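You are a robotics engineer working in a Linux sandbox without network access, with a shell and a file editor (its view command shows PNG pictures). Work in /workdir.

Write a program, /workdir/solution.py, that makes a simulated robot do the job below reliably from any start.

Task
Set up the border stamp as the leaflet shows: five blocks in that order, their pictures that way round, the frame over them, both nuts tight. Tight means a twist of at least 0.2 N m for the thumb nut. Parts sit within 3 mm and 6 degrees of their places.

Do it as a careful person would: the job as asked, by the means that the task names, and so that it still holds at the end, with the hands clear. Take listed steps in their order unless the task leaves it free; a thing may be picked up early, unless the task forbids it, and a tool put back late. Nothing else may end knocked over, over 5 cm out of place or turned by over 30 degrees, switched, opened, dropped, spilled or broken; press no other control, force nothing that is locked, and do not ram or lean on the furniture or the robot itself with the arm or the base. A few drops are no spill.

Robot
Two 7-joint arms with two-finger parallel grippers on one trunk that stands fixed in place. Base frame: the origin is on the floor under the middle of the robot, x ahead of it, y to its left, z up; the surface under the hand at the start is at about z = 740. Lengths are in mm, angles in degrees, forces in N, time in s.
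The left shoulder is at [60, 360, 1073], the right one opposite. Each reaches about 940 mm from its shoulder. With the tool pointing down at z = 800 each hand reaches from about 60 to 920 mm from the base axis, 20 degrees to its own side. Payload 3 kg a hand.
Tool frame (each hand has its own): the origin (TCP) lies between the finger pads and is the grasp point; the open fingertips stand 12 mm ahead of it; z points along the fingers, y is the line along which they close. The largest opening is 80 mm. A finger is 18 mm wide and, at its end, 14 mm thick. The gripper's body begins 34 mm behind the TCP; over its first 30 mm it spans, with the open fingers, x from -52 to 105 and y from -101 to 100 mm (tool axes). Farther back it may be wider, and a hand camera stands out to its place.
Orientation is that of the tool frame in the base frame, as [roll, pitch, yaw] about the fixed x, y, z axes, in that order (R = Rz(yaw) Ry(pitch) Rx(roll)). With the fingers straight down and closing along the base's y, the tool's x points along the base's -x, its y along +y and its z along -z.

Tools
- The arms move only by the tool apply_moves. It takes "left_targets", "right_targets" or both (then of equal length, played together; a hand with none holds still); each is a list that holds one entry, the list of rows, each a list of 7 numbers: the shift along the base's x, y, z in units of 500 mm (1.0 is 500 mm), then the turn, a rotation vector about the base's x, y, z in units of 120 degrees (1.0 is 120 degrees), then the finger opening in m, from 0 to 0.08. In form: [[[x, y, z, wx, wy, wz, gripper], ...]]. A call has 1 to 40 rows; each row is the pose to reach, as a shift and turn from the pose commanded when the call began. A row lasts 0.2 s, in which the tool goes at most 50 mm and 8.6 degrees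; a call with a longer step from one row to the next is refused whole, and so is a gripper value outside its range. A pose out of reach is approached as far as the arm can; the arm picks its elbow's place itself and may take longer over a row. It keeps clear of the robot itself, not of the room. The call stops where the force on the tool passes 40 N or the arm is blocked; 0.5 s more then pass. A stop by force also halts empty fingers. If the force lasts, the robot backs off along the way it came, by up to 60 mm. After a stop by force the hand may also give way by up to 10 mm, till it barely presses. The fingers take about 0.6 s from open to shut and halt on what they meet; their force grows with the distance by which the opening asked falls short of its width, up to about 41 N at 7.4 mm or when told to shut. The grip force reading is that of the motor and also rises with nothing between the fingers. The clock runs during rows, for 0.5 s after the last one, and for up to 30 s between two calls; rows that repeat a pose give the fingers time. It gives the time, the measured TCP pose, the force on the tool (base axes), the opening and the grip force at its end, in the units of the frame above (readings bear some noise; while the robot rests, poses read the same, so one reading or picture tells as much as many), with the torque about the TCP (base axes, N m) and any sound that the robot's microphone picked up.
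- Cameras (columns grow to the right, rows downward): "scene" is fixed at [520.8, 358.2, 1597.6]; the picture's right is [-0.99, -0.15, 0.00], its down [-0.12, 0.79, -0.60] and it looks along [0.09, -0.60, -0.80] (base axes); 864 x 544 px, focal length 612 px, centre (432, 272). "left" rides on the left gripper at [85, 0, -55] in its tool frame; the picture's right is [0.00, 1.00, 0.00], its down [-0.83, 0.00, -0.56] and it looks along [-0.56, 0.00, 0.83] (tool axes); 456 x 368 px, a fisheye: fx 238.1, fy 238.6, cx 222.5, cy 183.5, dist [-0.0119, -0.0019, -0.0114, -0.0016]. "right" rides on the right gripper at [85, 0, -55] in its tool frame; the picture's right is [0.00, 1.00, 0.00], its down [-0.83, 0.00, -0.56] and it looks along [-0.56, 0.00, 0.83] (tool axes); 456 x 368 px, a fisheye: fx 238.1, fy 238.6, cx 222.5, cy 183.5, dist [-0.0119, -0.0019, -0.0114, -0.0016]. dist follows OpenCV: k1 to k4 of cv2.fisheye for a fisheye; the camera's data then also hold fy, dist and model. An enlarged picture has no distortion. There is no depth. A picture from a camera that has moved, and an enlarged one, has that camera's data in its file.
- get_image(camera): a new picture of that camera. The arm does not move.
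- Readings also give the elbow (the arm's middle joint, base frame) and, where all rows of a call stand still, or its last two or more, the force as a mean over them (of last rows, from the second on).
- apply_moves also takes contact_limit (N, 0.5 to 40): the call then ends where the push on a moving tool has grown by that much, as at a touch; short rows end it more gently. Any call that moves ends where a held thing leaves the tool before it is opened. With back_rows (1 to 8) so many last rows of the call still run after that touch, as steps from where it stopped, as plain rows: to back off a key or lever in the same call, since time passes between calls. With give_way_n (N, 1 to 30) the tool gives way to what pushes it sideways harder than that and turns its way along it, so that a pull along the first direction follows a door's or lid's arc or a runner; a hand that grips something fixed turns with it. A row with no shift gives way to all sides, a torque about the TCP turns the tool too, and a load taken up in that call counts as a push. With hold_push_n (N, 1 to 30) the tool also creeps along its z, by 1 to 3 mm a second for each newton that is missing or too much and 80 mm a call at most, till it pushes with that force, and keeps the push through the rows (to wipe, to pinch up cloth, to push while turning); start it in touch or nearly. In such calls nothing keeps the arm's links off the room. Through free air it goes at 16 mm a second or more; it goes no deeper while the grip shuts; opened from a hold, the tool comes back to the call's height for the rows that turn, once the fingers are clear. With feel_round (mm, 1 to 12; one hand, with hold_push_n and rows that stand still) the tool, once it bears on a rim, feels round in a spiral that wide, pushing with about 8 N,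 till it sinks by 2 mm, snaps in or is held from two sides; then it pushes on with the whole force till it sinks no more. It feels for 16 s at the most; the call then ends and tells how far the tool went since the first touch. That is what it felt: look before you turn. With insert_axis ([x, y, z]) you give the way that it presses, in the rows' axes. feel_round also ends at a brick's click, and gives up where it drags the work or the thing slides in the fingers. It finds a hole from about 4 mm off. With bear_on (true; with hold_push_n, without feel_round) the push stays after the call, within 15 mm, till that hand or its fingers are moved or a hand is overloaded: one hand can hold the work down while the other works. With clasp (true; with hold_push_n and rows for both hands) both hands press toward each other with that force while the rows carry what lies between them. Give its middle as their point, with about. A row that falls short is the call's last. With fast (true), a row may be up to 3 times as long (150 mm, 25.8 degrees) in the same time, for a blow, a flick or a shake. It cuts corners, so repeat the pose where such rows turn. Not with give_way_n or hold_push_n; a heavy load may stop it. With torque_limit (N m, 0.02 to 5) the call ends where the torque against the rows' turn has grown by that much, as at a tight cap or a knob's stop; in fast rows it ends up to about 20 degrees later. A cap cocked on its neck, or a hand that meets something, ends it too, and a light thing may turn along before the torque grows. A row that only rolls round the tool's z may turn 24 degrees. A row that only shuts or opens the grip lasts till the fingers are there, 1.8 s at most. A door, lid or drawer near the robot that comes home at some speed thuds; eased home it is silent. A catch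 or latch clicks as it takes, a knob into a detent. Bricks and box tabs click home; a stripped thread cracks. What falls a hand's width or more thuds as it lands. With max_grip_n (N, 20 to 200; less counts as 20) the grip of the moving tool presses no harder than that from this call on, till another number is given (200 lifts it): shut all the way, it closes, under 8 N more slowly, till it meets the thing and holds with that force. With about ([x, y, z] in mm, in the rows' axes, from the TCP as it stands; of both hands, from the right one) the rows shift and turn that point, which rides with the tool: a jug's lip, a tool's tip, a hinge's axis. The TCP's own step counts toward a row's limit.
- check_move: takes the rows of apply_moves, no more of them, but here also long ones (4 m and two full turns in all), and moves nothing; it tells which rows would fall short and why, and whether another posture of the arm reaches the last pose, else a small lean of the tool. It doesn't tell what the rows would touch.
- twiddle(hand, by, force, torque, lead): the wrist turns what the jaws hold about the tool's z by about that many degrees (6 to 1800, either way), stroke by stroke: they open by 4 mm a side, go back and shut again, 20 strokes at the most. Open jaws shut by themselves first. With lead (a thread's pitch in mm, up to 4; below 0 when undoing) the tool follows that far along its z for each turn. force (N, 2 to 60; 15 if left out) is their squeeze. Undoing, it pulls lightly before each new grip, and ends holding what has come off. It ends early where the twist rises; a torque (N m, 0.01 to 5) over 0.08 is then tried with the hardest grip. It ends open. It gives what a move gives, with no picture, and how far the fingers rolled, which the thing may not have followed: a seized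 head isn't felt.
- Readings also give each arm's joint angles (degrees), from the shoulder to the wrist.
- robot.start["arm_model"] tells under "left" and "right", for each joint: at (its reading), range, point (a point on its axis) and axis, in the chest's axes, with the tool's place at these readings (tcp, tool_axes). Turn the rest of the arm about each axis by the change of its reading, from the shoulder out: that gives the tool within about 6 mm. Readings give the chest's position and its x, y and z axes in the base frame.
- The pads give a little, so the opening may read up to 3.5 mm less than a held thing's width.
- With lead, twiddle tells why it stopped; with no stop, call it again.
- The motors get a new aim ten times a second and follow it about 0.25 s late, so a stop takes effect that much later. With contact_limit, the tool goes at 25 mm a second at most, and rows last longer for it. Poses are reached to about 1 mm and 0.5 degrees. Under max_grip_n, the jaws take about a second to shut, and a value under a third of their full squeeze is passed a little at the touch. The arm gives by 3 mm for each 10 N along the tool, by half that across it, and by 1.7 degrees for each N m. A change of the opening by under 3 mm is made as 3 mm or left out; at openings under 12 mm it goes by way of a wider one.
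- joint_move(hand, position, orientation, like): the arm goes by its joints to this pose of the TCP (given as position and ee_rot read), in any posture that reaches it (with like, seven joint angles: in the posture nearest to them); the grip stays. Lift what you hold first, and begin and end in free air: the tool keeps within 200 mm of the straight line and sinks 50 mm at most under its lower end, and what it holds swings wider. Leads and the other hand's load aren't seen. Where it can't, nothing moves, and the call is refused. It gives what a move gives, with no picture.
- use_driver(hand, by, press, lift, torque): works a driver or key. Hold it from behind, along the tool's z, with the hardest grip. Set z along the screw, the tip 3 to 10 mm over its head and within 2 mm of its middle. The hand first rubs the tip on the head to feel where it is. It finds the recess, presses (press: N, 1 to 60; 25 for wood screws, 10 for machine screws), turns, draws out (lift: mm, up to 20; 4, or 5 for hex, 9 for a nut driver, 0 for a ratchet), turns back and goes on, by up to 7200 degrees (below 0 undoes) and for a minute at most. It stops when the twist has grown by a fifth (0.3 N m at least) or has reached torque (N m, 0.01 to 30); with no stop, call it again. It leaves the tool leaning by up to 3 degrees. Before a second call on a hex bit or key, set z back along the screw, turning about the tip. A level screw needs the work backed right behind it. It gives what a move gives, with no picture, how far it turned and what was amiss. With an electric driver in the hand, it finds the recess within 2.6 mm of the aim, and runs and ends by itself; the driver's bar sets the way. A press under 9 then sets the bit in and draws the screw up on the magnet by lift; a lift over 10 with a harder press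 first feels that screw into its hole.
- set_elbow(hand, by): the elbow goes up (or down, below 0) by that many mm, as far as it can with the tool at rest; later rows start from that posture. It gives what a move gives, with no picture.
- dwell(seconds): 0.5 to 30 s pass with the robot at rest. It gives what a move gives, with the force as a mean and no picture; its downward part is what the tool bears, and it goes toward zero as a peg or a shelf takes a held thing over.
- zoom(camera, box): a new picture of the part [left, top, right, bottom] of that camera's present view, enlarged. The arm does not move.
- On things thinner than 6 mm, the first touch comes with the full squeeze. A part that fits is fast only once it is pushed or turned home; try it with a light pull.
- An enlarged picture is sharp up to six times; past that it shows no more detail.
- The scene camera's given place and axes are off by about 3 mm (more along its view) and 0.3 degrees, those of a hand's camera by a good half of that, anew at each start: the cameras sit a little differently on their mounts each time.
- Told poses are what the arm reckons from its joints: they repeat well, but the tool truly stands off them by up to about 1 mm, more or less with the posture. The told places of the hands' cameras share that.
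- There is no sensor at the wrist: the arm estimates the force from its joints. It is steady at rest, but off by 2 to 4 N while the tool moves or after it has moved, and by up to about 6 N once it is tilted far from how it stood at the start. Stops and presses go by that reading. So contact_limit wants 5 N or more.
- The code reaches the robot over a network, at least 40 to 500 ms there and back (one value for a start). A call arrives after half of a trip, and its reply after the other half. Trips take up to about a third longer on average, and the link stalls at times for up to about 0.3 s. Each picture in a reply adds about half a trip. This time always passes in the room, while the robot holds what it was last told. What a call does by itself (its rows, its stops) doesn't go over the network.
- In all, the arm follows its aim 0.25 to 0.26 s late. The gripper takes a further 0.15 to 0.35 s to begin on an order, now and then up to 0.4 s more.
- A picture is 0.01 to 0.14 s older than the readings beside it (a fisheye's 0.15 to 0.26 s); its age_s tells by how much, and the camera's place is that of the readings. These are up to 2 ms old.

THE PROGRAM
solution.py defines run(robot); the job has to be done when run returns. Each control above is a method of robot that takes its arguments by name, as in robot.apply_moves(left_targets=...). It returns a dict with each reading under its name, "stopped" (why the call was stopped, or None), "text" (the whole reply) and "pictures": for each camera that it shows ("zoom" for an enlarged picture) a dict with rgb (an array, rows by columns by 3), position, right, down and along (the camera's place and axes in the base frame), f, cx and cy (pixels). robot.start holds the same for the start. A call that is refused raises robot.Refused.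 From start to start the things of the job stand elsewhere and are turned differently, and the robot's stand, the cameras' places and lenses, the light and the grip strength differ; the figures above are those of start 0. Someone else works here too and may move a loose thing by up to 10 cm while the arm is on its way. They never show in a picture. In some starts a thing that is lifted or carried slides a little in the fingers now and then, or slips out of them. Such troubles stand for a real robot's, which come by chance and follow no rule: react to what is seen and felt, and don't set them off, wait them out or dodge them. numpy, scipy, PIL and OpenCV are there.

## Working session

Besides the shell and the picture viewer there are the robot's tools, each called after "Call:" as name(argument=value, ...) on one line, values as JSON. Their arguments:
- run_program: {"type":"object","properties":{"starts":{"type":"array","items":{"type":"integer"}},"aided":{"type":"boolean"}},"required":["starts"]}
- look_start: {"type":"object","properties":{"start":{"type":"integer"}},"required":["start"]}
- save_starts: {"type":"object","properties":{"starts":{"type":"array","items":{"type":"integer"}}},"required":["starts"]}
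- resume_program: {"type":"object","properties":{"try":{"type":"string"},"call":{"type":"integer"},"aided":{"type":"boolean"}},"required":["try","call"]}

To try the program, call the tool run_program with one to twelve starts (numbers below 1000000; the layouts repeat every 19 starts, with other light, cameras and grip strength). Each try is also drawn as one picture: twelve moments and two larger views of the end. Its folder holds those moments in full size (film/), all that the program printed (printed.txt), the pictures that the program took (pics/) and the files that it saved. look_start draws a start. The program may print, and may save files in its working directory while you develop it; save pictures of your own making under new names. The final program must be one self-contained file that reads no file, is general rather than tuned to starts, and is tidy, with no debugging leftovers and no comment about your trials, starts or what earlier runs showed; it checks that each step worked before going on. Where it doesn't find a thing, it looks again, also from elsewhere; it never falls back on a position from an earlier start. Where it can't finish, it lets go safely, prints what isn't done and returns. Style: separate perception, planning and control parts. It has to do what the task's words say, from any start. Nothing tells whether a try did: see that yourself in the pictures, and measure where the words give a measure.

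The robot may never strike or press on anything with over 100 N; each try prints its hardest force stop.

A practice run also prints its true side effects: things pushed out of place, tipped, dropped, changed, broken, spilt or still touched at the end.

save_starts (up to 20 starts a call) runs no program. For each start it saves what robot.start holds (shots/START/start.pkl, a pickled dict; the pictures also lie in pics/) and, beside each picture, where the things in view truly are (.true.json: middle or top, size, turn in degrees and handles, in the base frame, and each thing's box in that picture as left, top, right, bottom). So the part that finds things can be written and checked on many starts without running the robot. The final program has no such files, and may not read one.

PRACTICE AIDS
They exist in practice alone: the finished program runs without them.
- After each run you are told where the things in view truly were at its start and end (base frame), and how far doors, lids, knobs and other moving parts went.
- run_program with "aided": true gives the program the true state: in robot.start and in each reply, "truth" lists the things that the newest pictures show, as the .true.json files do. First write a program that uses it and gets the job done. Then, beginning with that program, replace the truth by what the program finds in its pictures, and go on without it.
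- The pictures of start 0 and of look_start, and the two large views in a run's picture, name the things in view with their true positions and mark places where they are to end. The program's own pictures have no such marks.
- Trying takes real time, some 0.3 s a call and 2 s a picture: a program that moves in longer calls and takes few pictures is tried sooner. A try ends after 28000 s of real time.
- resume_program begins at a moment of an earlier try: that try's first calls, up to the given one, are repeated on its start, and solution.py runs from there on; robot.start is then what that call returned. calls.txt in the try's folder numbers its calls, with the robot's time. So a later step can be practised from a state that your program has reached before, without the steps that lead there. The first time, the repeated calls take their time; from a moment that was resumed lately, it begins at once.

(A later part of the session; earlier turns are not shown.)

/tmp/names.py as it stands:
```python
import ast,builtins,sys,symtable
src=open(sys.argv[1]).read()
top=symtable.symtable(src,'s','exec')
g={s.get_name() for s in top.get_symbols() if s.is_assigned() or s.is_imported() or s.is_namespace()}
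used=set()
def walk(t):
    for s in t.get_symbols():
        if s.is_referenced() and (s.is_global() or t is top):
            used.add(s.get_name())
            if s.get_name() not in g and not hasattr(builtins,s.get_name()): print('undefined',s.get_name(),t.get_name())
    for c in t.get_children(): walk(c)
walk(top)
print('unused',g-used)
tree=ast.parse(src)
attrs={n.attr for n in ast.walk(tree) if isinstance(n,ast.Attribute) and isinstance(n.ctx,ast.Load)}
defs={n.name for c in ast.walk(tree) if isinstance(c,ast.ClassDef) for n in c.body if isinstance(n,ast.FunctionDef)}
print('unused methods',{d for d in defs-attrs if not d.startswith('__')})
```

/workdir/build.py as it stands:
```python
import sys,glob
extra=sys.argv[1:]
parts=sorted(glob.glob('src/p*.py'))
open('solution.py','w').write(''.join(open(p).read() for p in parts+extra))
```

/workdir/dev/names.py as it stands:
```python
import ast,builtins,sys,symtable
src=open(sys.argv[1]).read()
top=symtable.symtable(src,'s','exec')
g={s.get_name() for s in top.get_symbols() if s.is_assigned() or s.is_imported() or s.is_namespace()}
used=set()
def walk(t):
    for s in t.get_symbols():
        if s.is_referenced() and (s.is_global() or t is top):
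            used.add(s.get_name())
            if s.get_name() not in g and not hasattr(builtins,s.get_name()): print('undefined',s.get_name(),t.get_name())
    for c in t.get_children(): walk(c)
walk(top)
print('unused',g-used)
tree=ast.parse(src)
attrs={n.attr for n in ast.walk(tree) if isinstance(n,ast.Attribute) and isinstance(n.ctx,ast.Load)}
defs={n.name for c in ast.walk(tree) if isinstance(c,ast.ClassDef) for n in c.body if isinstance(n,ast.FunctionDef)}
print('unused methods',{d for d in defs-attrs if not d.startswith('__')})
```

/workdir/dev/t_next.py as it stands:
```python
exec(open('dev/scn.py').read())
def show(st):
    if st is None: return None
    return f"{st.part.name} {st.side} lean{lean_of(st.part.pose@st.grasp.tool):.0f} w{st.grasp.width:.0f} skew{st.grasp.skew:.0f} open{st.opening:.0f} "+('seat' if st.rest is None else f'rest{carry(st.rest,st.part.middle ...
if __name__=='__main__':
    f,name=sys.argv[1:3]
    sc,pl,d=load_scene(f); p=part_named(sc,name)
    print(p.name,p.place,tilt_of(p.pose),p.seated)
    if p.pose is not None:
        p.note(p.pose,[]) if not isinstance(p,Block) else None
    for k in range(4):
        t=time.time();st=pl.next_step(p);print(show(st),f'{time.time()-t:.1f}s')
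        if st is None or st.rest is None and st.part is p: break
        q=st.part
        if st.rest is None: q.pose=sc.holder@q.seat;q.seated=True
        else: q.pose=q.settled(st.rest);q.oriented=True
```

```bash
cd /workdir && python3 build.py && awk 'length>120' src/*.py | head; python3 dev/names.py solution.py; wc -l solution.py src/*.py; ls runs | tail -30
```

```text
unused {'run'}
unused methods set()
  2479 solution.py
    11 src/p0_head.py
   151 src/p1_geometry.py
    42 src/p2_parts.py
   719 src/p3_vision.py
   288 src/p4_scene.py
   176 src/p5_arm.py
   331 src/p6_plan.py
   212 src/p7_control.py
   549 src/p8_task.py
  4958 total
026_start2
026_start6
026_start7
026_start8
026_start9
027_start0
027_start1
027_start10
027_start11
027_start13
027_start14
027_start18
027_start2
027_start3
027_start4
027_start5
027_start9
028_start39
028_start42
028_start44
028_start45
028_start46
028_start48
028_start50
028_start52
028_start53
028_start54
028_start55
028_start56
029_start0
```

```bash
cd /workdir && cat dev/t_all.py | head -80; ls runs/027_start0 runs/028_start39
```

```text
__name__='x';exec(open('dev/t_next.py').read())
rng=np.random.default_rng(int(sys.argv[1]))
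def land(q,st,sc):
    if st.rest is None:
        q.pose=sc.holder@q.seat;q.seated=True
        if isinstance(q,Nut): q.pose=shift(z=-6)@q.pose;q.threaded=True
    else:
        q.pose=shift(*rng.normal(0,2,2))@turned_in_place(q.settled(st.rest),turn(Z,rng.normal(0,4)))
        if not q.oriented and tilt_of(q.pose)<5:
            q.oriented=True;q.pose=q.pose@turn(Z,180*rng.integers(2))
for f in sys.argv[2:]:
    sc,pl,d=load_scene(f);out=[];t=time.time();worst=0
    parts=[p for p in sc.parts if p.seat is not None]
    for p in sc.parts:
        if p.pose is not None: p.pose=shift(*rng.normal(0,.5,2))@turned_in_place(p.pose,turn(Z,rng.normal(0,1)))
    for k,p in enumerate(parts):
        if pl.would_be_shut_in(p,parts[:k]):
            st=pl.step_aside(p);out.append(p.name[:3]+':room'+('-' if st is None else st.side[0]))
            if st: land(p,st,sc)
    for p in parts:
        for n in range(7):
            if p.seated: break
            t1=time.time();st=pl.next_step(p);worst=max(worst,time.time()-t1)
            if st is None: out.append(p.name[:3]+':NONE');p.pose=sc.holder@p.seat;p.seated=True;break
            if st.rest is not None or st.part is not p: out.append(st.part.name[:3]+':'+st.side[0]+f'{tilt_of(st.rest):.0f}'+('' if st.part is p else '!'))
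            land(st.part,st,sc)
        else: out.append('LOOP')
    print(f.split('/')[1],' '.join(out),f'{time.time()-t:.0f}s worst {worst:.0f}s',flush=True)
runs/027_start0:
calls.txt
film
film.png
meta.pkl
out.txt
pics
printed.txt
scene_survey.pkl
solution.py

runs/028_start39:
calls.txt
film
film.png
meta.pkl
out.txt
pics
printed.txt
scene_survey.pkl
solution.py
```

```bash
cd /workdir && sed -n 1,520p solution.py
```

```text
"""Sets up the border stamp as its leaflet shows."""

import heapq
import itertools
from dataclasses import dataclass, replace
from functools import cache, cached_property

import cv2
import numpy as np
from scipy import ndimage
from scipy.spatial.transform import Rotation


# ======================================================================================
# Geometry: poses are 4 x 4 matrices, lengths are in mm and angles in degrees
# ======================================================================================

X, Y, Z = np.eye(3)
CORNERS = np.array(list(itertools.product((-1.0, 1.0), repeat=3)))


def pose_of(axes=None, place=None):
    pose = np.eye(4)
    if axes is not None:
        pose[:3, :3] = axes
    if place is not None:
        pose[:3, 3] = place
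    return pose


def shift(x=0.0, y=0.0, z=0.0):
    return pose_of(place=(x, y, z))


def turn(axis, angle):
    return pose_of(cv2.Rodrigues(np.radians(angle) * np.asarray(axis, float))[0])


def invert(pose):
    return pose_of(pose[:3, :3].T, -pose[:3, :3].T @ pose[:3, 3])


def carry(pose, points):
    """Points given in the frame `pose`, expressed in the frame that it is given in."""
    return np.asarray(points, float) @ pose[:3, :3].T + pose[:3, 3]


def unit(vectors):
    return vectors / np.maximum(np.linalg.norm(vectors, axis=-1, keepdims=True), 1e-12)


def wrap(angle):
    return (angle + 180.0) % 360.0 - 180.0


def rotation_vector(axes):
    return Rotation.from_matrix(axes[:3, :3]).as_rotvec(degrees=True)


def angle_between(a, b):
    return float(np.degrees(np.arccos(np.clip(unit(a) @ unit(b), -1.0, 1.0))))


def heading(vector):
    return float(np.degrees(np.arctan2(vector[1], vector[0])))


def swing(a, b):
    """The shortest turn that takes direction a to direction b."""
    return turn(unit(np.cross(a, b)), angle_between(a, b))


def turned_in_place(pose, rotation):
    return pose_of(rotation[:3, :3] @ pose[:3, :3], pose[:3, 3])


def turned_about(pose, rotation, point):
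    """The pose turned about a point of its own frame."""
    return turned_in_place(pose @ shift(*point), rotation) @ shift(*-point)


def tilt_of(pose):
    return angle_between(pose[:3, 2], Z)


def pose_gap(a, b):
    """Distance and angle between two poses."""
    return (float(np.linalg.norm(a[:3, 3] - b[:3, 3])),
            float(np.linalg.norm(rotation_vector(a[:3, :3] @ b[:3, :3].T))))


def level_distance(a, b):
    return float(np.linalg.norm(a[:2, 3] - b[:2, 3]))


class Boxes:
    """A set of oriented boxes."""

    def __init__(self, poses=(), halves=()):
        self.poses = np.reshape(np.asarray(poses, float), (-1, 4, 4))
        self.halves = np.reshape(np.asarray(halves, float), (-1, 3))

    @classmethod
    def spanning(cls, *spans):
        """Boxes along the axes, each given as (x from, x to, y from, y to, z from, z to)."""
        spans = np.reshape(np.asarray(spans, float), (-1, 3, 2))
        return cls([shift(*middle) for middle in spans.mean(2)], np.ptp(spans, axis=2) / 2)

    def __add__(self, other):
        return Boxes(np.concatenate([self.poses, other.poses]),
                     np.concatenate([self.halves, other.halves]))

    def at(self, pose):
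        return Boxes(pose @ self.poses, self.halves)

    def swept_back(self, length):
        """Boxes along the axes, drawn out by this length against z."""
        return Boxes(shift(z=-length / 2) @ self.poses, self.halves + length / 2 * Z)

    def near(self, point, radius):
        local = np.einsum("nij,ni->nj", self.poses[:, :3, :3], point - self.poses[:, :3, 3])
        keep = np.linalg.norm(np.maximum(np.abs(local) - self.halves, 0), axis=1) < radius
        return Boxes(self.poses[keep], self.halves[keep])

    def lowest(self):
        return float((self.poses[:, 2, 3] - (np.abs(self.poses[:, 2, :3]) * self.halves).sum(1)).min())

    def corners(self):
        local = CORNERS[None] * self.halves[:, None]
        return np.einsum("nij,nkj->nki", self.poses[:, :3, :3], local) + self.poses[:, None, :3, 3]

    def clearance(self, other):
        """The least gap to the other boxes along their separating axes; negative in overlap."""
        if not len(self.poses) or not len(other.poses):
            return np.inf
        apart = other.poses[None, :, :3, 3] - self.poses[:, None, :3, 3]
        mine = self.poses[:, None, :3, :3].swapaxes(-1, -2)
        theirs = other.poses[None, :, :3, :3].swapaxes(-1, -2)
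        mine, theirs = np.broadcast_arrays(mine, theirs)
        crossed = np.cross(mine[:, :, :, None], theirs[:, :, None]).reshape(*apart.shape[:2], 9, 3)
        axes = np.concatenate([mine, theirs, unit(crossed + 1e-9)], axis=2)
        reach = (np.abs(axes @ mine.swapaxes(-1, -2)) * self.halves[:, None, None]).sum(-1)
        reach += (np.abs(axes @ theirs.swapaxes(-1, -2)) * other.halves[None, :, None]).sum(-1)
        return float((np.abs((axes * apart[:, :, None]).sum(-1)) - reach).max(-1).min())

    def distance(self, points):
        """How far each point lies outside the nearest box."""
        if not len(self.poses):
            return np.full(len(points), np.inf)
        local = (points[None] - self.poses[:, None, :3, 3]) @ self.poses[:, :3, :3]
        return np.linalg.norm(np.maximum(np.abs(local) - self.halves[:, None], 0), axis=2).min(0)

    def hide(self, eye, points, spare=0.5):
        """Which points lie behind a box as seen from the eye, by more than `spare`."""
        if not len(self.poses):
            return np.zeros(len(points), bool)
        length = np.linalg.norm(points - eye, axis=1)
        origin = (eye - self.poses[:, None, :3, 3]) @ self.poses[:, :3, :3]
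        rays = unit(points - eye)[None] @ self.poses[:, :3, :3] + 1e-12
        low, high = ((side * self.halves[:, None] - origin) / rays for side in (-1, 1))
        enter, leave = np.minimum(low, high).max(2), np.maximum(low, high).min(2)
        return ((enter < leave) & (enter > 0) & (enter < length - spare)).any(0)


# ======================================================================================
# The kit's dimensions
# ======================================================================================

TABLE_Z = 740.0
MAT_SIZE = (660.0, 240.0, 7.0)

# Block: origin under its foot, z toward the picture, y toward the picture's head.
BLOCK_FOOT = Boxes.spanning((-11, 11, -14, 14, 0, 8))
BLOCK = BLOCK_FOOT + Boxes.spanning((-9.95, 9.95, -9.95, 9.95, 4, 37.8))
BLOCK_TOP, BLOCK_RELIEF, BLOCK_WIDTH, BLOCK_ROUNDING = 37.8, 1.4, 20.0, 1.1
BLOCK_MIDDLE = 19.0 * Z

# Holder: origin in the middle of its top, x along it to the robot's right.
HOLDER_Z = TABLE_Z + 52.8
POCKET_XS, POCKET_SIZE, POCKET_DEPTH = 26.0 * np.arange(-2, 3), (22.8, 28.8), 7.8
STUD_XS, STUD_RADIUS, STUD_TIP_RADIUS, STUD_HEIGHT = (-100.0, 100.0), 3.0, 2.1, 16.2
STUD_PITCH, STUD_PLAIN_END = 1.0, 5.0
HOLDER = Boxes.spanning(
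    (-114, 114, -22, 22, -46, 0), (-125, -74, -33, 33, -46, -6), (74, 125, -33, 33, -46, -6),
    *[(x - 3, x + 3, -3, 3, 0, STUD_HEIGHT) for x in STUD_XS])
HOLDER_CORE = Boxes.spanning((-108, 108, -16, 16, -22, -14))
FRAME_RESTS = Boxes.spanning((-84, -76, -97, -67, -46, -36), (76, 84, -97, -67, -46, -36))

# Frame: origin in the middle of its underside, x along it.
FRAME_SIZE, FRAME_WINDOW, FRAME_HOLE_RADIUS = (228.0, 44.0, 5.0), (125.5, 20.8), 3.2
FRAME = Boxes.spanning((-114, 114, -22, 22, 0, 5))
FRAME_SEAT_Z = 0.2
FRAME_LEVELS = (22.0, 7.0, 57.0)  # of its top over the table: on its rests, on the table and on the holder

# Nut: a fluted wheel on a brass boss; origin in the middle of the boss's end, x toward a flute.
NUT_RADIUS, NUT_HEIGHT, NUT_RING, NUT_FLUTES, NUT_FLUTE_DEPTH = 13.41, 14.0, (3.17, 4.53), 12, 0.7
BOSS_RADIUS, BOSS_HEIGHT = 7.5, 4.0
NUT_WHEEL = Boxes([shift(z=9) @ turn(Z, angle) for angle in range(0, 180, 30)], [(12.9, 3.45, 5)] * 6)
NUT = NUT_WHEEL + Boxes([shift(z=2) @ turn(Z, angle) for angle in (0, 45)], [(5.3, 5.3, 2)] * 2)

# Leaflet: origin in the middle of its lower edge, x to the right, y up the sheet.
LEAFLET_SIZE, LEAFLET_LEAN = (420.0, 297.0), 63.0
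LEAFLET_TOP_VIEW = (126.0, 67.0)  # the middle of the panel "from above"
LEAFLET = Boxes.spanning((-210, 210, 0, 297, -60, 0))


# ======================================================================================
# Perception: pictures and colours
# ======================================================================================

# Where each block colour lies in the chroma plane: hue, saturation and its spread.
COLOURS = {"orange": (53, 0.56, 0.20), "yellow": (76, 0.49, 0.21), "pink": (13, 0.21, 0.10),
           "blue": (-107, 0.40, 0.18), "red": (34, 0.58, 0.24), "green": (142, 0.36, 0.16)}


def chroma(rgb):
    """Where colours lie in the chroma plane, whatever their brightness."""
    red, green, blue = np.moveaxis(rgb + 2, -1, 0)
    return np.array([1.225 * (red - green), 0.707 * (red + green - 2 * blue)]) / (red + green + blue)


class Camera:
    """What sets a hand's camera apart: how far off its told place it sits, and its colour cast."""

    GRIPPER_TINT = np.array([1.03, 1.005, 0.965])  # of the grey body along the picture's lower edge

    def __init__(self, picture):
        self.offset, self.calibrated = np.zeros(3), False
        rows, columns, _ = picture["rgb"].shape
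        strip = picture["rgb"][int(0.94 * rows):, int(0.3 * columns):int(0.7 * columns)]
        gains = self.GRIPPER_TINT / (np.median(strip, axis=(0, 1)) + 1.0)
        self.gains = (gains / gains.mean()).astype(np.float32)

    def balanced(self, rgb):
        return np.minimum(rgb * self.gains, 255 * self.gains.min())


class View:
    """A picture with its camera, the hand that bears it and other things that may hide a part."""

    def __init__(self, picture, camera, hand=Boxes(), others=Boxes()):
        left, _, right = np.linalg.svd(np.transpose([picture[k] for k in ("right", "down", "along")]))
        self.axes = left @ right
        self.eye = np.asarray(picture["position"], float) + self.axes @ camera.offset
        self.focal = np.array([picture["f"], picture.get("fy", picture["f"])])
        self.centre = np.array([picture["cx"], picture["cy"]]) - 0.5
        self.fisheye = np.asarray(picture["dist"]) if picture.get("model") == "fisheye" else None
        self.rgb = cv2.GaussianBlur(camera.balanced(picture["rgb"]), (0, 0), 0.7)
        self.size = np.array(self.rgb.shape[1::-1])
        self.hand, self.blind = hand, hand + others
        self._cues = {}

    def _bend(self, angle):
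        return 1 + sum(k * angle ** (2 * n + 2) for n, k in enumerate(self.fisheye))

    def project(self, points):
        local = (points - self.eye) @ self.axes
        if self.fisheye is None:
            return self.centre + self.focal * local[..., :2] / np.maximum(local[..., 2:], 1e-3)
        angle = np.minimum(np.arctan2(np.linalg.norm(local[..., :2], axis=-1), local[..., 2]), 1.4)
        return self.centre + self.focal * unit(local[..., :2]) * (angle * self._bend(angle))[..., None]

    def rays(self, pixels):
        flat = (np.asarray(pixels, float) - self.centre) / self.focal
        if self.fisheye is not None:
            radius = angle = np.linalg.norm(flat, axis=-1, keepdims=True)
            for _ in range(4):
                angle = np.minimum(radius / self._bend(angle), 1.4)
            flat = unit(flat) * np.tan(angle)
        return unit(np.concatenate([flat, np.ones_like(flat[..., :1])], axis=-1) @ self.axes.T)

    def on_level(self, pixel, height):
        """Where the ray through a pixel meets the level plane at this height."""
        ray = self.rays(pixel)
        return self.eye + ray * (height - self.eye[2]) / min(ray[2], -1e-3)

    def pixel_size(self, point):
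        return float(np.linalg.norm(point - self.eye) / self.focal[0])

    def covers(self, points, border=3):
        pixels = self.project(points)
        inside = ((pixels > border) & (pixels < self.size - 1 - border)).all(-1)
        return inside & (unit(points - self.eye) @ self.axes[:, 2] > 0.5)

    def shows(self, points):
        return self.covers(points) & ~self.blind.hide(self.eye, points)

    def sample(self, image, points):
        """The image at a two-dimensional array of points in space."""
        pixels = self.project(points).astype(np.float32)
        return cv2.remap(image, pixels, None, cv2.INTER_LINEAR, borderMode=cv2.BORDER_REPLICATE)

    def cue(self, name):
        """An image that is above zero where the picture looks like the named material."""
        if name not in self._cues:
            self._cues[name] = self._make_cue(name).astype(np.float32)
        return self._cues[name]

    def _make_cue(self, name):
        u, v = chroma(self.rgb)

        def tint(hue, saturation, spread, width):
            cos, sin = np.cos(np.radians(hue)), np.sin(np.radians(hue))
            off = np.hypot((u * cos + v * sin - saturation) / spread, (v * cos - u * sin) / width)
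            return np.clip(2 * (1 - off), -1, 1)

        if name in COLOURS:
            return tint(*COLOURS[name], 0.085 if name == "pink" else 0.11)
        if name == "wood":
            return tint(56, 0.21, 0.13, 0.08)
        if name == "warm":
            return (0.4 * u + 0.92 * v) / 0.1
        if name == "ground":
            return np.clip(np.minimum(-0.85 * u - 0.53 * v - 0.03, 0.24 - np.hypot(u, v)) / 0.03, -1, 1)
        if name == "grey":
            return np.clip((0.115 - np.hypot(u, v)) / 0.05, -1.5, 1)
        if name == "bright":
            total = self.rgb.sum(2) + 6
            return np.log(total / np.median(total)) / 0.25
        if name == "pale":
            return np.minimum(np.minimum(self.cue("grey"), -self.cue("ground")), self.cue("bright") + 1)
        if name == "not pale":
            return -self.cue("pale")
        raise KeyError(name)

    @cached_property
    def clear_pixels(self):
        """Mask of the pixels that the lens shows past the hand."""
        rows, columns = np.mgrid[2:self.size[1]:4, 2:self.size[0]:4]
        far = self.eye + 2000 * self.rays(np.c_[columns.ravel(), rows.ravel()])
        clear = ~self.hand.hide(self.eye, far) & (unit(far - self.eye) @ self.axes[:, 2] > 0.55)
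        clear = ndimage.binary_erosion(clear.reshape(rows.shape), iterations=2, border_value=1)
        return cv2.resize(clear.astype(np.uint8), tuple(self.size), interpolation=cv2.INTER_NEAREST) > 0

    def sees_clearly(self, grid):
        return self.covers(grid) & (self.sample(self.clear_pixels.astype(np.float32), grid) > 0.5)


def plane_grid(pose, xs, ys):
    """Points of a pose's x-y plane, with x along the columns and y along the rows."""
    x, y = np.meshgrid(xs, ys)
    return carry(pose, np.stack([x, y, np.zeros_like(x)], axis=-1))


def blobs(mask, least):
    """The connected parts of a mask that have at least so many pixels, with holes filled."""
    count, labels, stats, _ = cv2.connectedComponentsWithStats(mask.astype(np.uint8))
    return [ndimage.binary_fill_holes(labels == k) for k in range(1, count)
            if stats[k, cv2.CC_STAT_AREA] >= least]


def middle_of(mask):
    return np.argwhere(mask).mean(0)[::-1]


# ======================================================================================
# Perception: finding things in a wide picture
# ======================================================================================

def find_strip(views, height, cues, inside, around, yaws):
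    """Best level placement of a flat shape; returns (pose, match from 0 to 1).

    `inside` and `around` are rectangles (x from, x to, y from, y to) in the shape's frame,
    which should show the first and the second of the cues.
    """
    step = 3.0
    xs, ys = np.arange(280, 1100, step), np.arange(-750, 450, step)
    grid = plane_grid(shift(z=height), xs, ys)
    weights = [view.sees_clearly(grid) * 1e6 / ((grid - view.eye) ** 2).sum(-1) for view in views]
    maps = [((0.005 + sum(weight * (view.sample(view.cue(name), grid) > 0) for view, weight in zip(views, weights)))
             / (0.01 + sum(weights))).astype(np.float32) for name in cues]
    radius = np.ceil(np.abs(around).max() * 1.1 / step)
    offsets = np.arange(-radius, radius + 1) * step
    best = (None, 0.0)
    for yaw in yaws:
        x, y, _ = np.moveaxis(plane_grid(turn(Z, -yaw), offsets, offsets), -1, 0)
        match = 1.0
        for image, group in [(maps[0], inside)] + [(maps[1], [span]) for span in around]:
            kernel = sum((x > a) & (x < b) & (y > c) & (y < d) for a, b, c, d in group).astype(np.float32)
            share = cv2.filter2D(image, -1, kernel / kernel.sum(), borderType=cv2.BORDER_CONSTANT)
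            match = match * (share if image is maps[0] else 0.6 + 0.4 * share)
        row, column = np.unravel_index(match.argmax(), match.shape)
        if match[row, column] > best[1]:
            best = (shift(xs[column], ys[row], height) @ turn(Z, yaw), float(match[row, column]))
    return best


def spot_holder(views):
    around = [(-70, 70, 28, 40), (-70, 70, -62, -50), (134, 146, -25, 25), (-146, -134, -25, 25)]
    pose, match = find_strip(views, HOLDER_Z, ("wood", "ground"), [(-120, 120, -21, 21)], around,
                             np.arange(-180, 0, 4.0))
    return pose if match > 0.45 else None


def spot_frame(views, height):
    inside = [(-112, -65, -20, 20), (65, 112, -20, 20), (-65, 65, 12, 20), (-65, 65, -20, -12)]
    around = [(-110, 110, 25, 31), (-110, 110, -34, -28), (118, 126, -20, 20), (-126, -118, -20, 20),
              (-58, 58, -6, 6)]
    pose, match = find_strip(views, height, ("pale", "not pale"), inside, around, np.arange(-180, 0, 3.0))
    return pose @ shift(z=-FRAME_SIZE[2]) if match > 0.4 else None


def spot_leaflet(views):
    around = [(-200, 200, -14, -2), (-230, -216, -4, 10), (216, 230, -4, 10)]
    pose, match = find_strip(views, TABLE_Z, ("pale", "ground"), [(-208, 208, 2, 12)], around,
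                             np.arange(-130, -49, 2.0))
    return pose @ turn(X, LEAFLET_LEAN) if match > 0.5 else None


def ground_around(view, place, radius):
    """The share of a circle round a place that shows the mat or the table."""
    angles = np.linspace(0, 2 * np.pi, 40, endpoint=False)
    ring = place + radius * np.c_[np.cos(angles), np.sin(angles), np.zeros(40)]
    return float(np.mean(view.sample(view.cue("ground"), ring[None]) > 0))


def spot_blocks(view, colour, height):
    """Candidates (score, place) for the block of this colour."""
    found = []
    mask = ndimage.binary_opening((view.cue(colour) > 0) & view.clear_pixels, np.ones((2, 2)))
    for blob in blobs(ndimage.binary_closing(mask, iterations=2), 25):
        place = view.on_level(middle_of(blob), height)
        area = blob.sum() * view.pixel_size(place) ** 2
        ground = ground_around(view, place, 38)
        if 200 < area < 2200 and ground > 0.15 and view.pixel_size(place) < 2.6:
            found.append((min(area / 700, 1) * min(ground / 0.4, 1) - 0.1 * view.pixel_size(place), place))
    return found


def spot_nuts(view, height):
    """Candidates (score, place) for nuts: colourless discs on the ground, best with a brass eye."""
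    xs, ys = (np.arange(-420, 420, 1.5) + view.eye[k] for k in (0, 1))
    grid = plane_grid(shift(z=height), xs, ys)
    seen = view.sees_clearly(grid)
    radius = np.hypot(*np.mgrid[-16:17, -16:17]) * 1.5

    def mean_over(image, inner, outer):
        kernel = ((radius >= inner) & (radius <= outer)).astype(np.float32)
        return cv2.filter2D(image.astype(np.float32), -1, kernel / kernel.sum())

    ground, grey, warm, bright = (view.sample(view.cue(name), grid)
                                  for name in ("ground", "grey", "warm", "bright"))
    body = mean_over(seen & (ground < 0.3) & (grey > -0.3) & (bright < 2.5), 6.5, 11)
    free = mean_over(ground > 0, 19, 24)
    brass = mean_over(warm, 0, 5) - mean_over(warm, 7, 11)
    score = body * np.clip(free / 0.7, 0, 1) * np.clip(0.45 + brass, 0, 1.5)
    peaks = (score > 0.35) & (score == ndimage.maximum_filter(score, 21))
    return [(score[tuple(at)] / 1.5 - 0.1 * view.pixel_size(grid[tuple(at)]), grid[tuple(at)])
            for at in np.argwhere(peaks)]


# ======================================================================================
# Perception: fitting a part's outline to close pictures
# ======================================================================================

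@dataclass
class Edges:
    """Points on edges; across each, along its normal, the cue falls (None: any contrast will do)."""
    points: np.ndarray
    normals: np.ndarray
    cue: str | None

    def only(self, keep):
        return Edges(self.points[keep], self.normals[keep], self.cue)

    def at(self, pose):
        return Edges(carry(pose, self.points), self.normals @ pose[:3, :3].T, self.cue)


@dataclass
class Fit:
    pose: np.ndarray
    support: float  # the share of the visible outline that the pictures bear out


def sight_normals(points, tangents, outward, eye):
    """Directions across both the edge and the line of sight, pointing out of the part."""
    normals = unit(np.cross(tangents, points - eye))
    return normals * np.where((normals * outward).sum(-1, keepdims=True) < 0, -1, 1)


def line_edges(start, end, outward, eye, cue, spacing=2.0):
    start, end = np.array(start, float), np.array(end, float)
    points = np.linspace(start, end, max(2, int(np.linalg.norm(end - start) / spacing)))
    return Edges(points, sight_normals(points, end - start, np.asarray(outward), eye), cue)


def rectangle_edges(x, size, height, eye, cue, corner=1.5, hole=False):
    """The sides of a level rectangle around (x, 0), less its corners."""
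    a, b = np.array(size[:2]) / 2
    sides = [((x - a + corner, side * b, height), (x + a - corner, side * b, height), side * Y)
             for side in (-1, 1)]
    sides += [((x + side * a, corner - b, height), (x + side * a, b - corner, height), side * X)
              for side in (-1, 1)]
    return [line_edges(start, end, -out if hole else out, eye, cue) for start, end, out in sides]


def circle_edges(centre, radius, eye, cue, count=40, hole=False):
    angles = np.linspace(0, 2 * np.pi, count, endpoint=False)
    radial = np.c_[np.cos(angles), np.sin(angles), np.zeros(count)]
    points = centre + radius * radial
    return Edges(points, sight_normals(points, np.cross(Z, radial), -radial if hole else radial, eye), cue)


def cylinder_edges(foot, radius, height, eye, cue, spacing=1.0):
    """The two straight sides of an upright cylinder's silhouette."""
    toward = (eye - foot) * (1, 1, 0)
    angle = np.degrees(np.arccos(min(radius / np.linalg.norm(toward), 1.0)))
    sides = [turn(Z, side * angle)[:3, :3] @ unit(toward) for side in (-1, 1)]
    return [line_edges(foot + radius * out + Z, foot + radius * out + (height - 1) * Z, out, eye, cue, spacing)
            for out in sides]


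def block_outline(colour, glare=0.0):
    """The silhouette of the two rounded boxes that make a block.

    Faces seen at less than the angle `glare` are left out, as they may mirror the room.
    """
    def outline(eye):
        points, normals = [np.empty((0, 3))], [np.empty((0, 3))]
```

```bash
cd /workdir && (timeout 560 python3 dev/t_all.py 1 runs/027_*/scene_survey.pkl > /tmp/a1.txt 2>&1 & timeout 560 python3 dev/t_all.py 2 runs/028_*/scene_survey.pkl runs/026_start{6,7,8,12,15,16,17}/scene_survey.pkl > /tmp/a2.txt 2>&1; wait); cat /tmp/a1.txt /tmp/a2.txt
```

```text
027_start0 fra:roomr blu:r0 2s worst 2s
027_start1 fra:roomr yel:r0 red:l0 rig:r0 2s worst 1s
027_start10 blu:roomr fra:roomr blu:r20 red:r0 3s worst 1s
027_start11 fra:roomr 1s worst 0s
027_start13 fra:roomr blu:r0 red:l20 3s worst 2s
027_start14 red:roomr fra:roomr blu:r0 red:r20 5s worst 1s
027_start18 blu:rooml fra:roomr ora:r0 pin:r0 blu:r20 red:r0 5s worst 2s
027_start2 fra:roomr blu:r0 1s worst 0s
027_start3 fra:roomr blu:l20 1s worst 1s
027_start4 red:roomr fra:roomr ora:r0 yel:r0 blu:r0 red:r20 5s worst 2s
027_start5 fra:roomr red:r0 1s worst 0s
027_start9 fra:roomr blu:r0 1s worst 0s
028_start39 fra:roomr yel:r0 red:l0 rig:r0 3s worst 1s
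028_start42 red:roomr fra:roomr ora:r0 yel:r0 blu:r0 red:l20 7s worst 2s
028_start44 fra:roomr 1s worst 0s
028_start45 fra:roomr red:r10 1s worst 0s
028_start46 fra:roomr 1s worst 0s
028_start48 blu:roomr fra:roomr blu:r20 red:r0 3s worst 1s
028_start50 fra:roomr pin:r98 pin:r25 4s worst 3s
028_start52 red:roomr fra:roomr blu:r0 red:r20 5s worst 2s
028_start53 fra:roomr yel:r98 yel:r20 pin:r0 red:r0 2s worst 1s
028_start54 ora:roomr fra:roomr ora:r20 blu:r0 3s worst 0s
028_start55 fra:roomr yel:r92 yel:r20 blu:r0 1s worst 0s
028_start56 fra:roomr ora:r0 pin:r0 blu:l92 blu:r20 red:r0 3s worst 2s
026_start6 fra:roomr 1s worst 0s
026_start7 fra:roomr red:r10 1s worst 0s
026_start8 fra:roomr 1s worst 0s
026_start12 fra:roomr pin:r98 pin:r25 4s worst 3s
026_start15 fra:roomr yel:r98 yel:r20 pin:r0 red:r0 2s worst 1s
026_start16 ora:roomr fra:roomr ora:r20 blu:r0 3s worst 0s
026_start17 fra:roomr yel:r92 yel:r20 blu:r0 1s worst 0s
```

```bash
cd /workdir && cat dev/t_syn.py | tail -30; (timeout 500 python3 dev/t_syn.py 0 60 > /tmp/s1.txt 2>&1 & timeout 500 python3 dev/t_syn.py 60 120 > /tmp/s2.txt 2>&1; wait); grep -c . /tmp/s1.txt /tmp/s2.txt; grep -h 'NONE\|LOOP\|Error' /tmp/s1.txt /tmp/s2.txt
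```

```text
    if st.rest is None:
        q.pose=sc.holder@q.seat;q.seated=True
        if isinstance(q,Nut): q.pose=shift(z=-6)@q.pose;q.threaded=True
    else:
        q.pose=shift(*rng.normal(0,1.5,2))@turned_in_place(q.settled(st.rest),turn(Z,rng.normal(0,3)))
        if not q.oriented and tilt_of(q.pose)<5:
            q.oriented=True;q.pose=q.pose@turn(Z,180*rng.integers(2))
def play(seed,stop=False):
    sc,pl,rng=make(seed);out=[];t=time.time()
    parts=[p for p in sc.parts if p.seat is not None]
    def where(p): return f"{carry(invert(sc.holder),p.place)[:2].round()}/{tilt_of(p.pose):.0f} H{sc.holder[:2,3]} dL{p.boxes().clearance(LEAFLET.at(sc.leaflet)):.0f}"
    for k,p in enumerate(parts):
        for _ in range(3):
            if not pl.would_be_shut_in(p,parts[:k]): break
            st=pl.freeing_step(p);out.append(p.name[:3]+':room'+('-' if st is None else st.side[0]+('' if st.part is p else '!'+st.part.name[:3])))
            if st: land(st.part,st,sc,rng)
            if st is None or st.part is p: break
    for p in parts:
        for n in range(7):
            if p.seated: break
            st=pl.next_step(p)
            if st is None:
                if stop: return sc,pl,p
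                out.append(p.name[:3]+':NONE'+where(p));p.pose=sc.holder@p.seat;p.seated=True;break
            if st.rest is not None or st.part is not p: out.append(st.part.name[:3]+':'+st.side[0]+f'{tilt_of(st.rest):.0f}'+('' if st.part is p else '!'))
            land(st.part,st,sc,rng)
        else: out.append('LOOP'+where(p));p.pose=sc.holder@p.seat;p.seated=True
    print(seed,' '.join(out),f'{time.time()-t:.0f}s',flush=True)
if sys.argv[0].endswith('t_syn.py'):
    for seed in range(int(sys.argv[1]),int(sys.argv[2])): play(seed)
/tmp/s1.txt:60
/tmp/s2.txt:60
```

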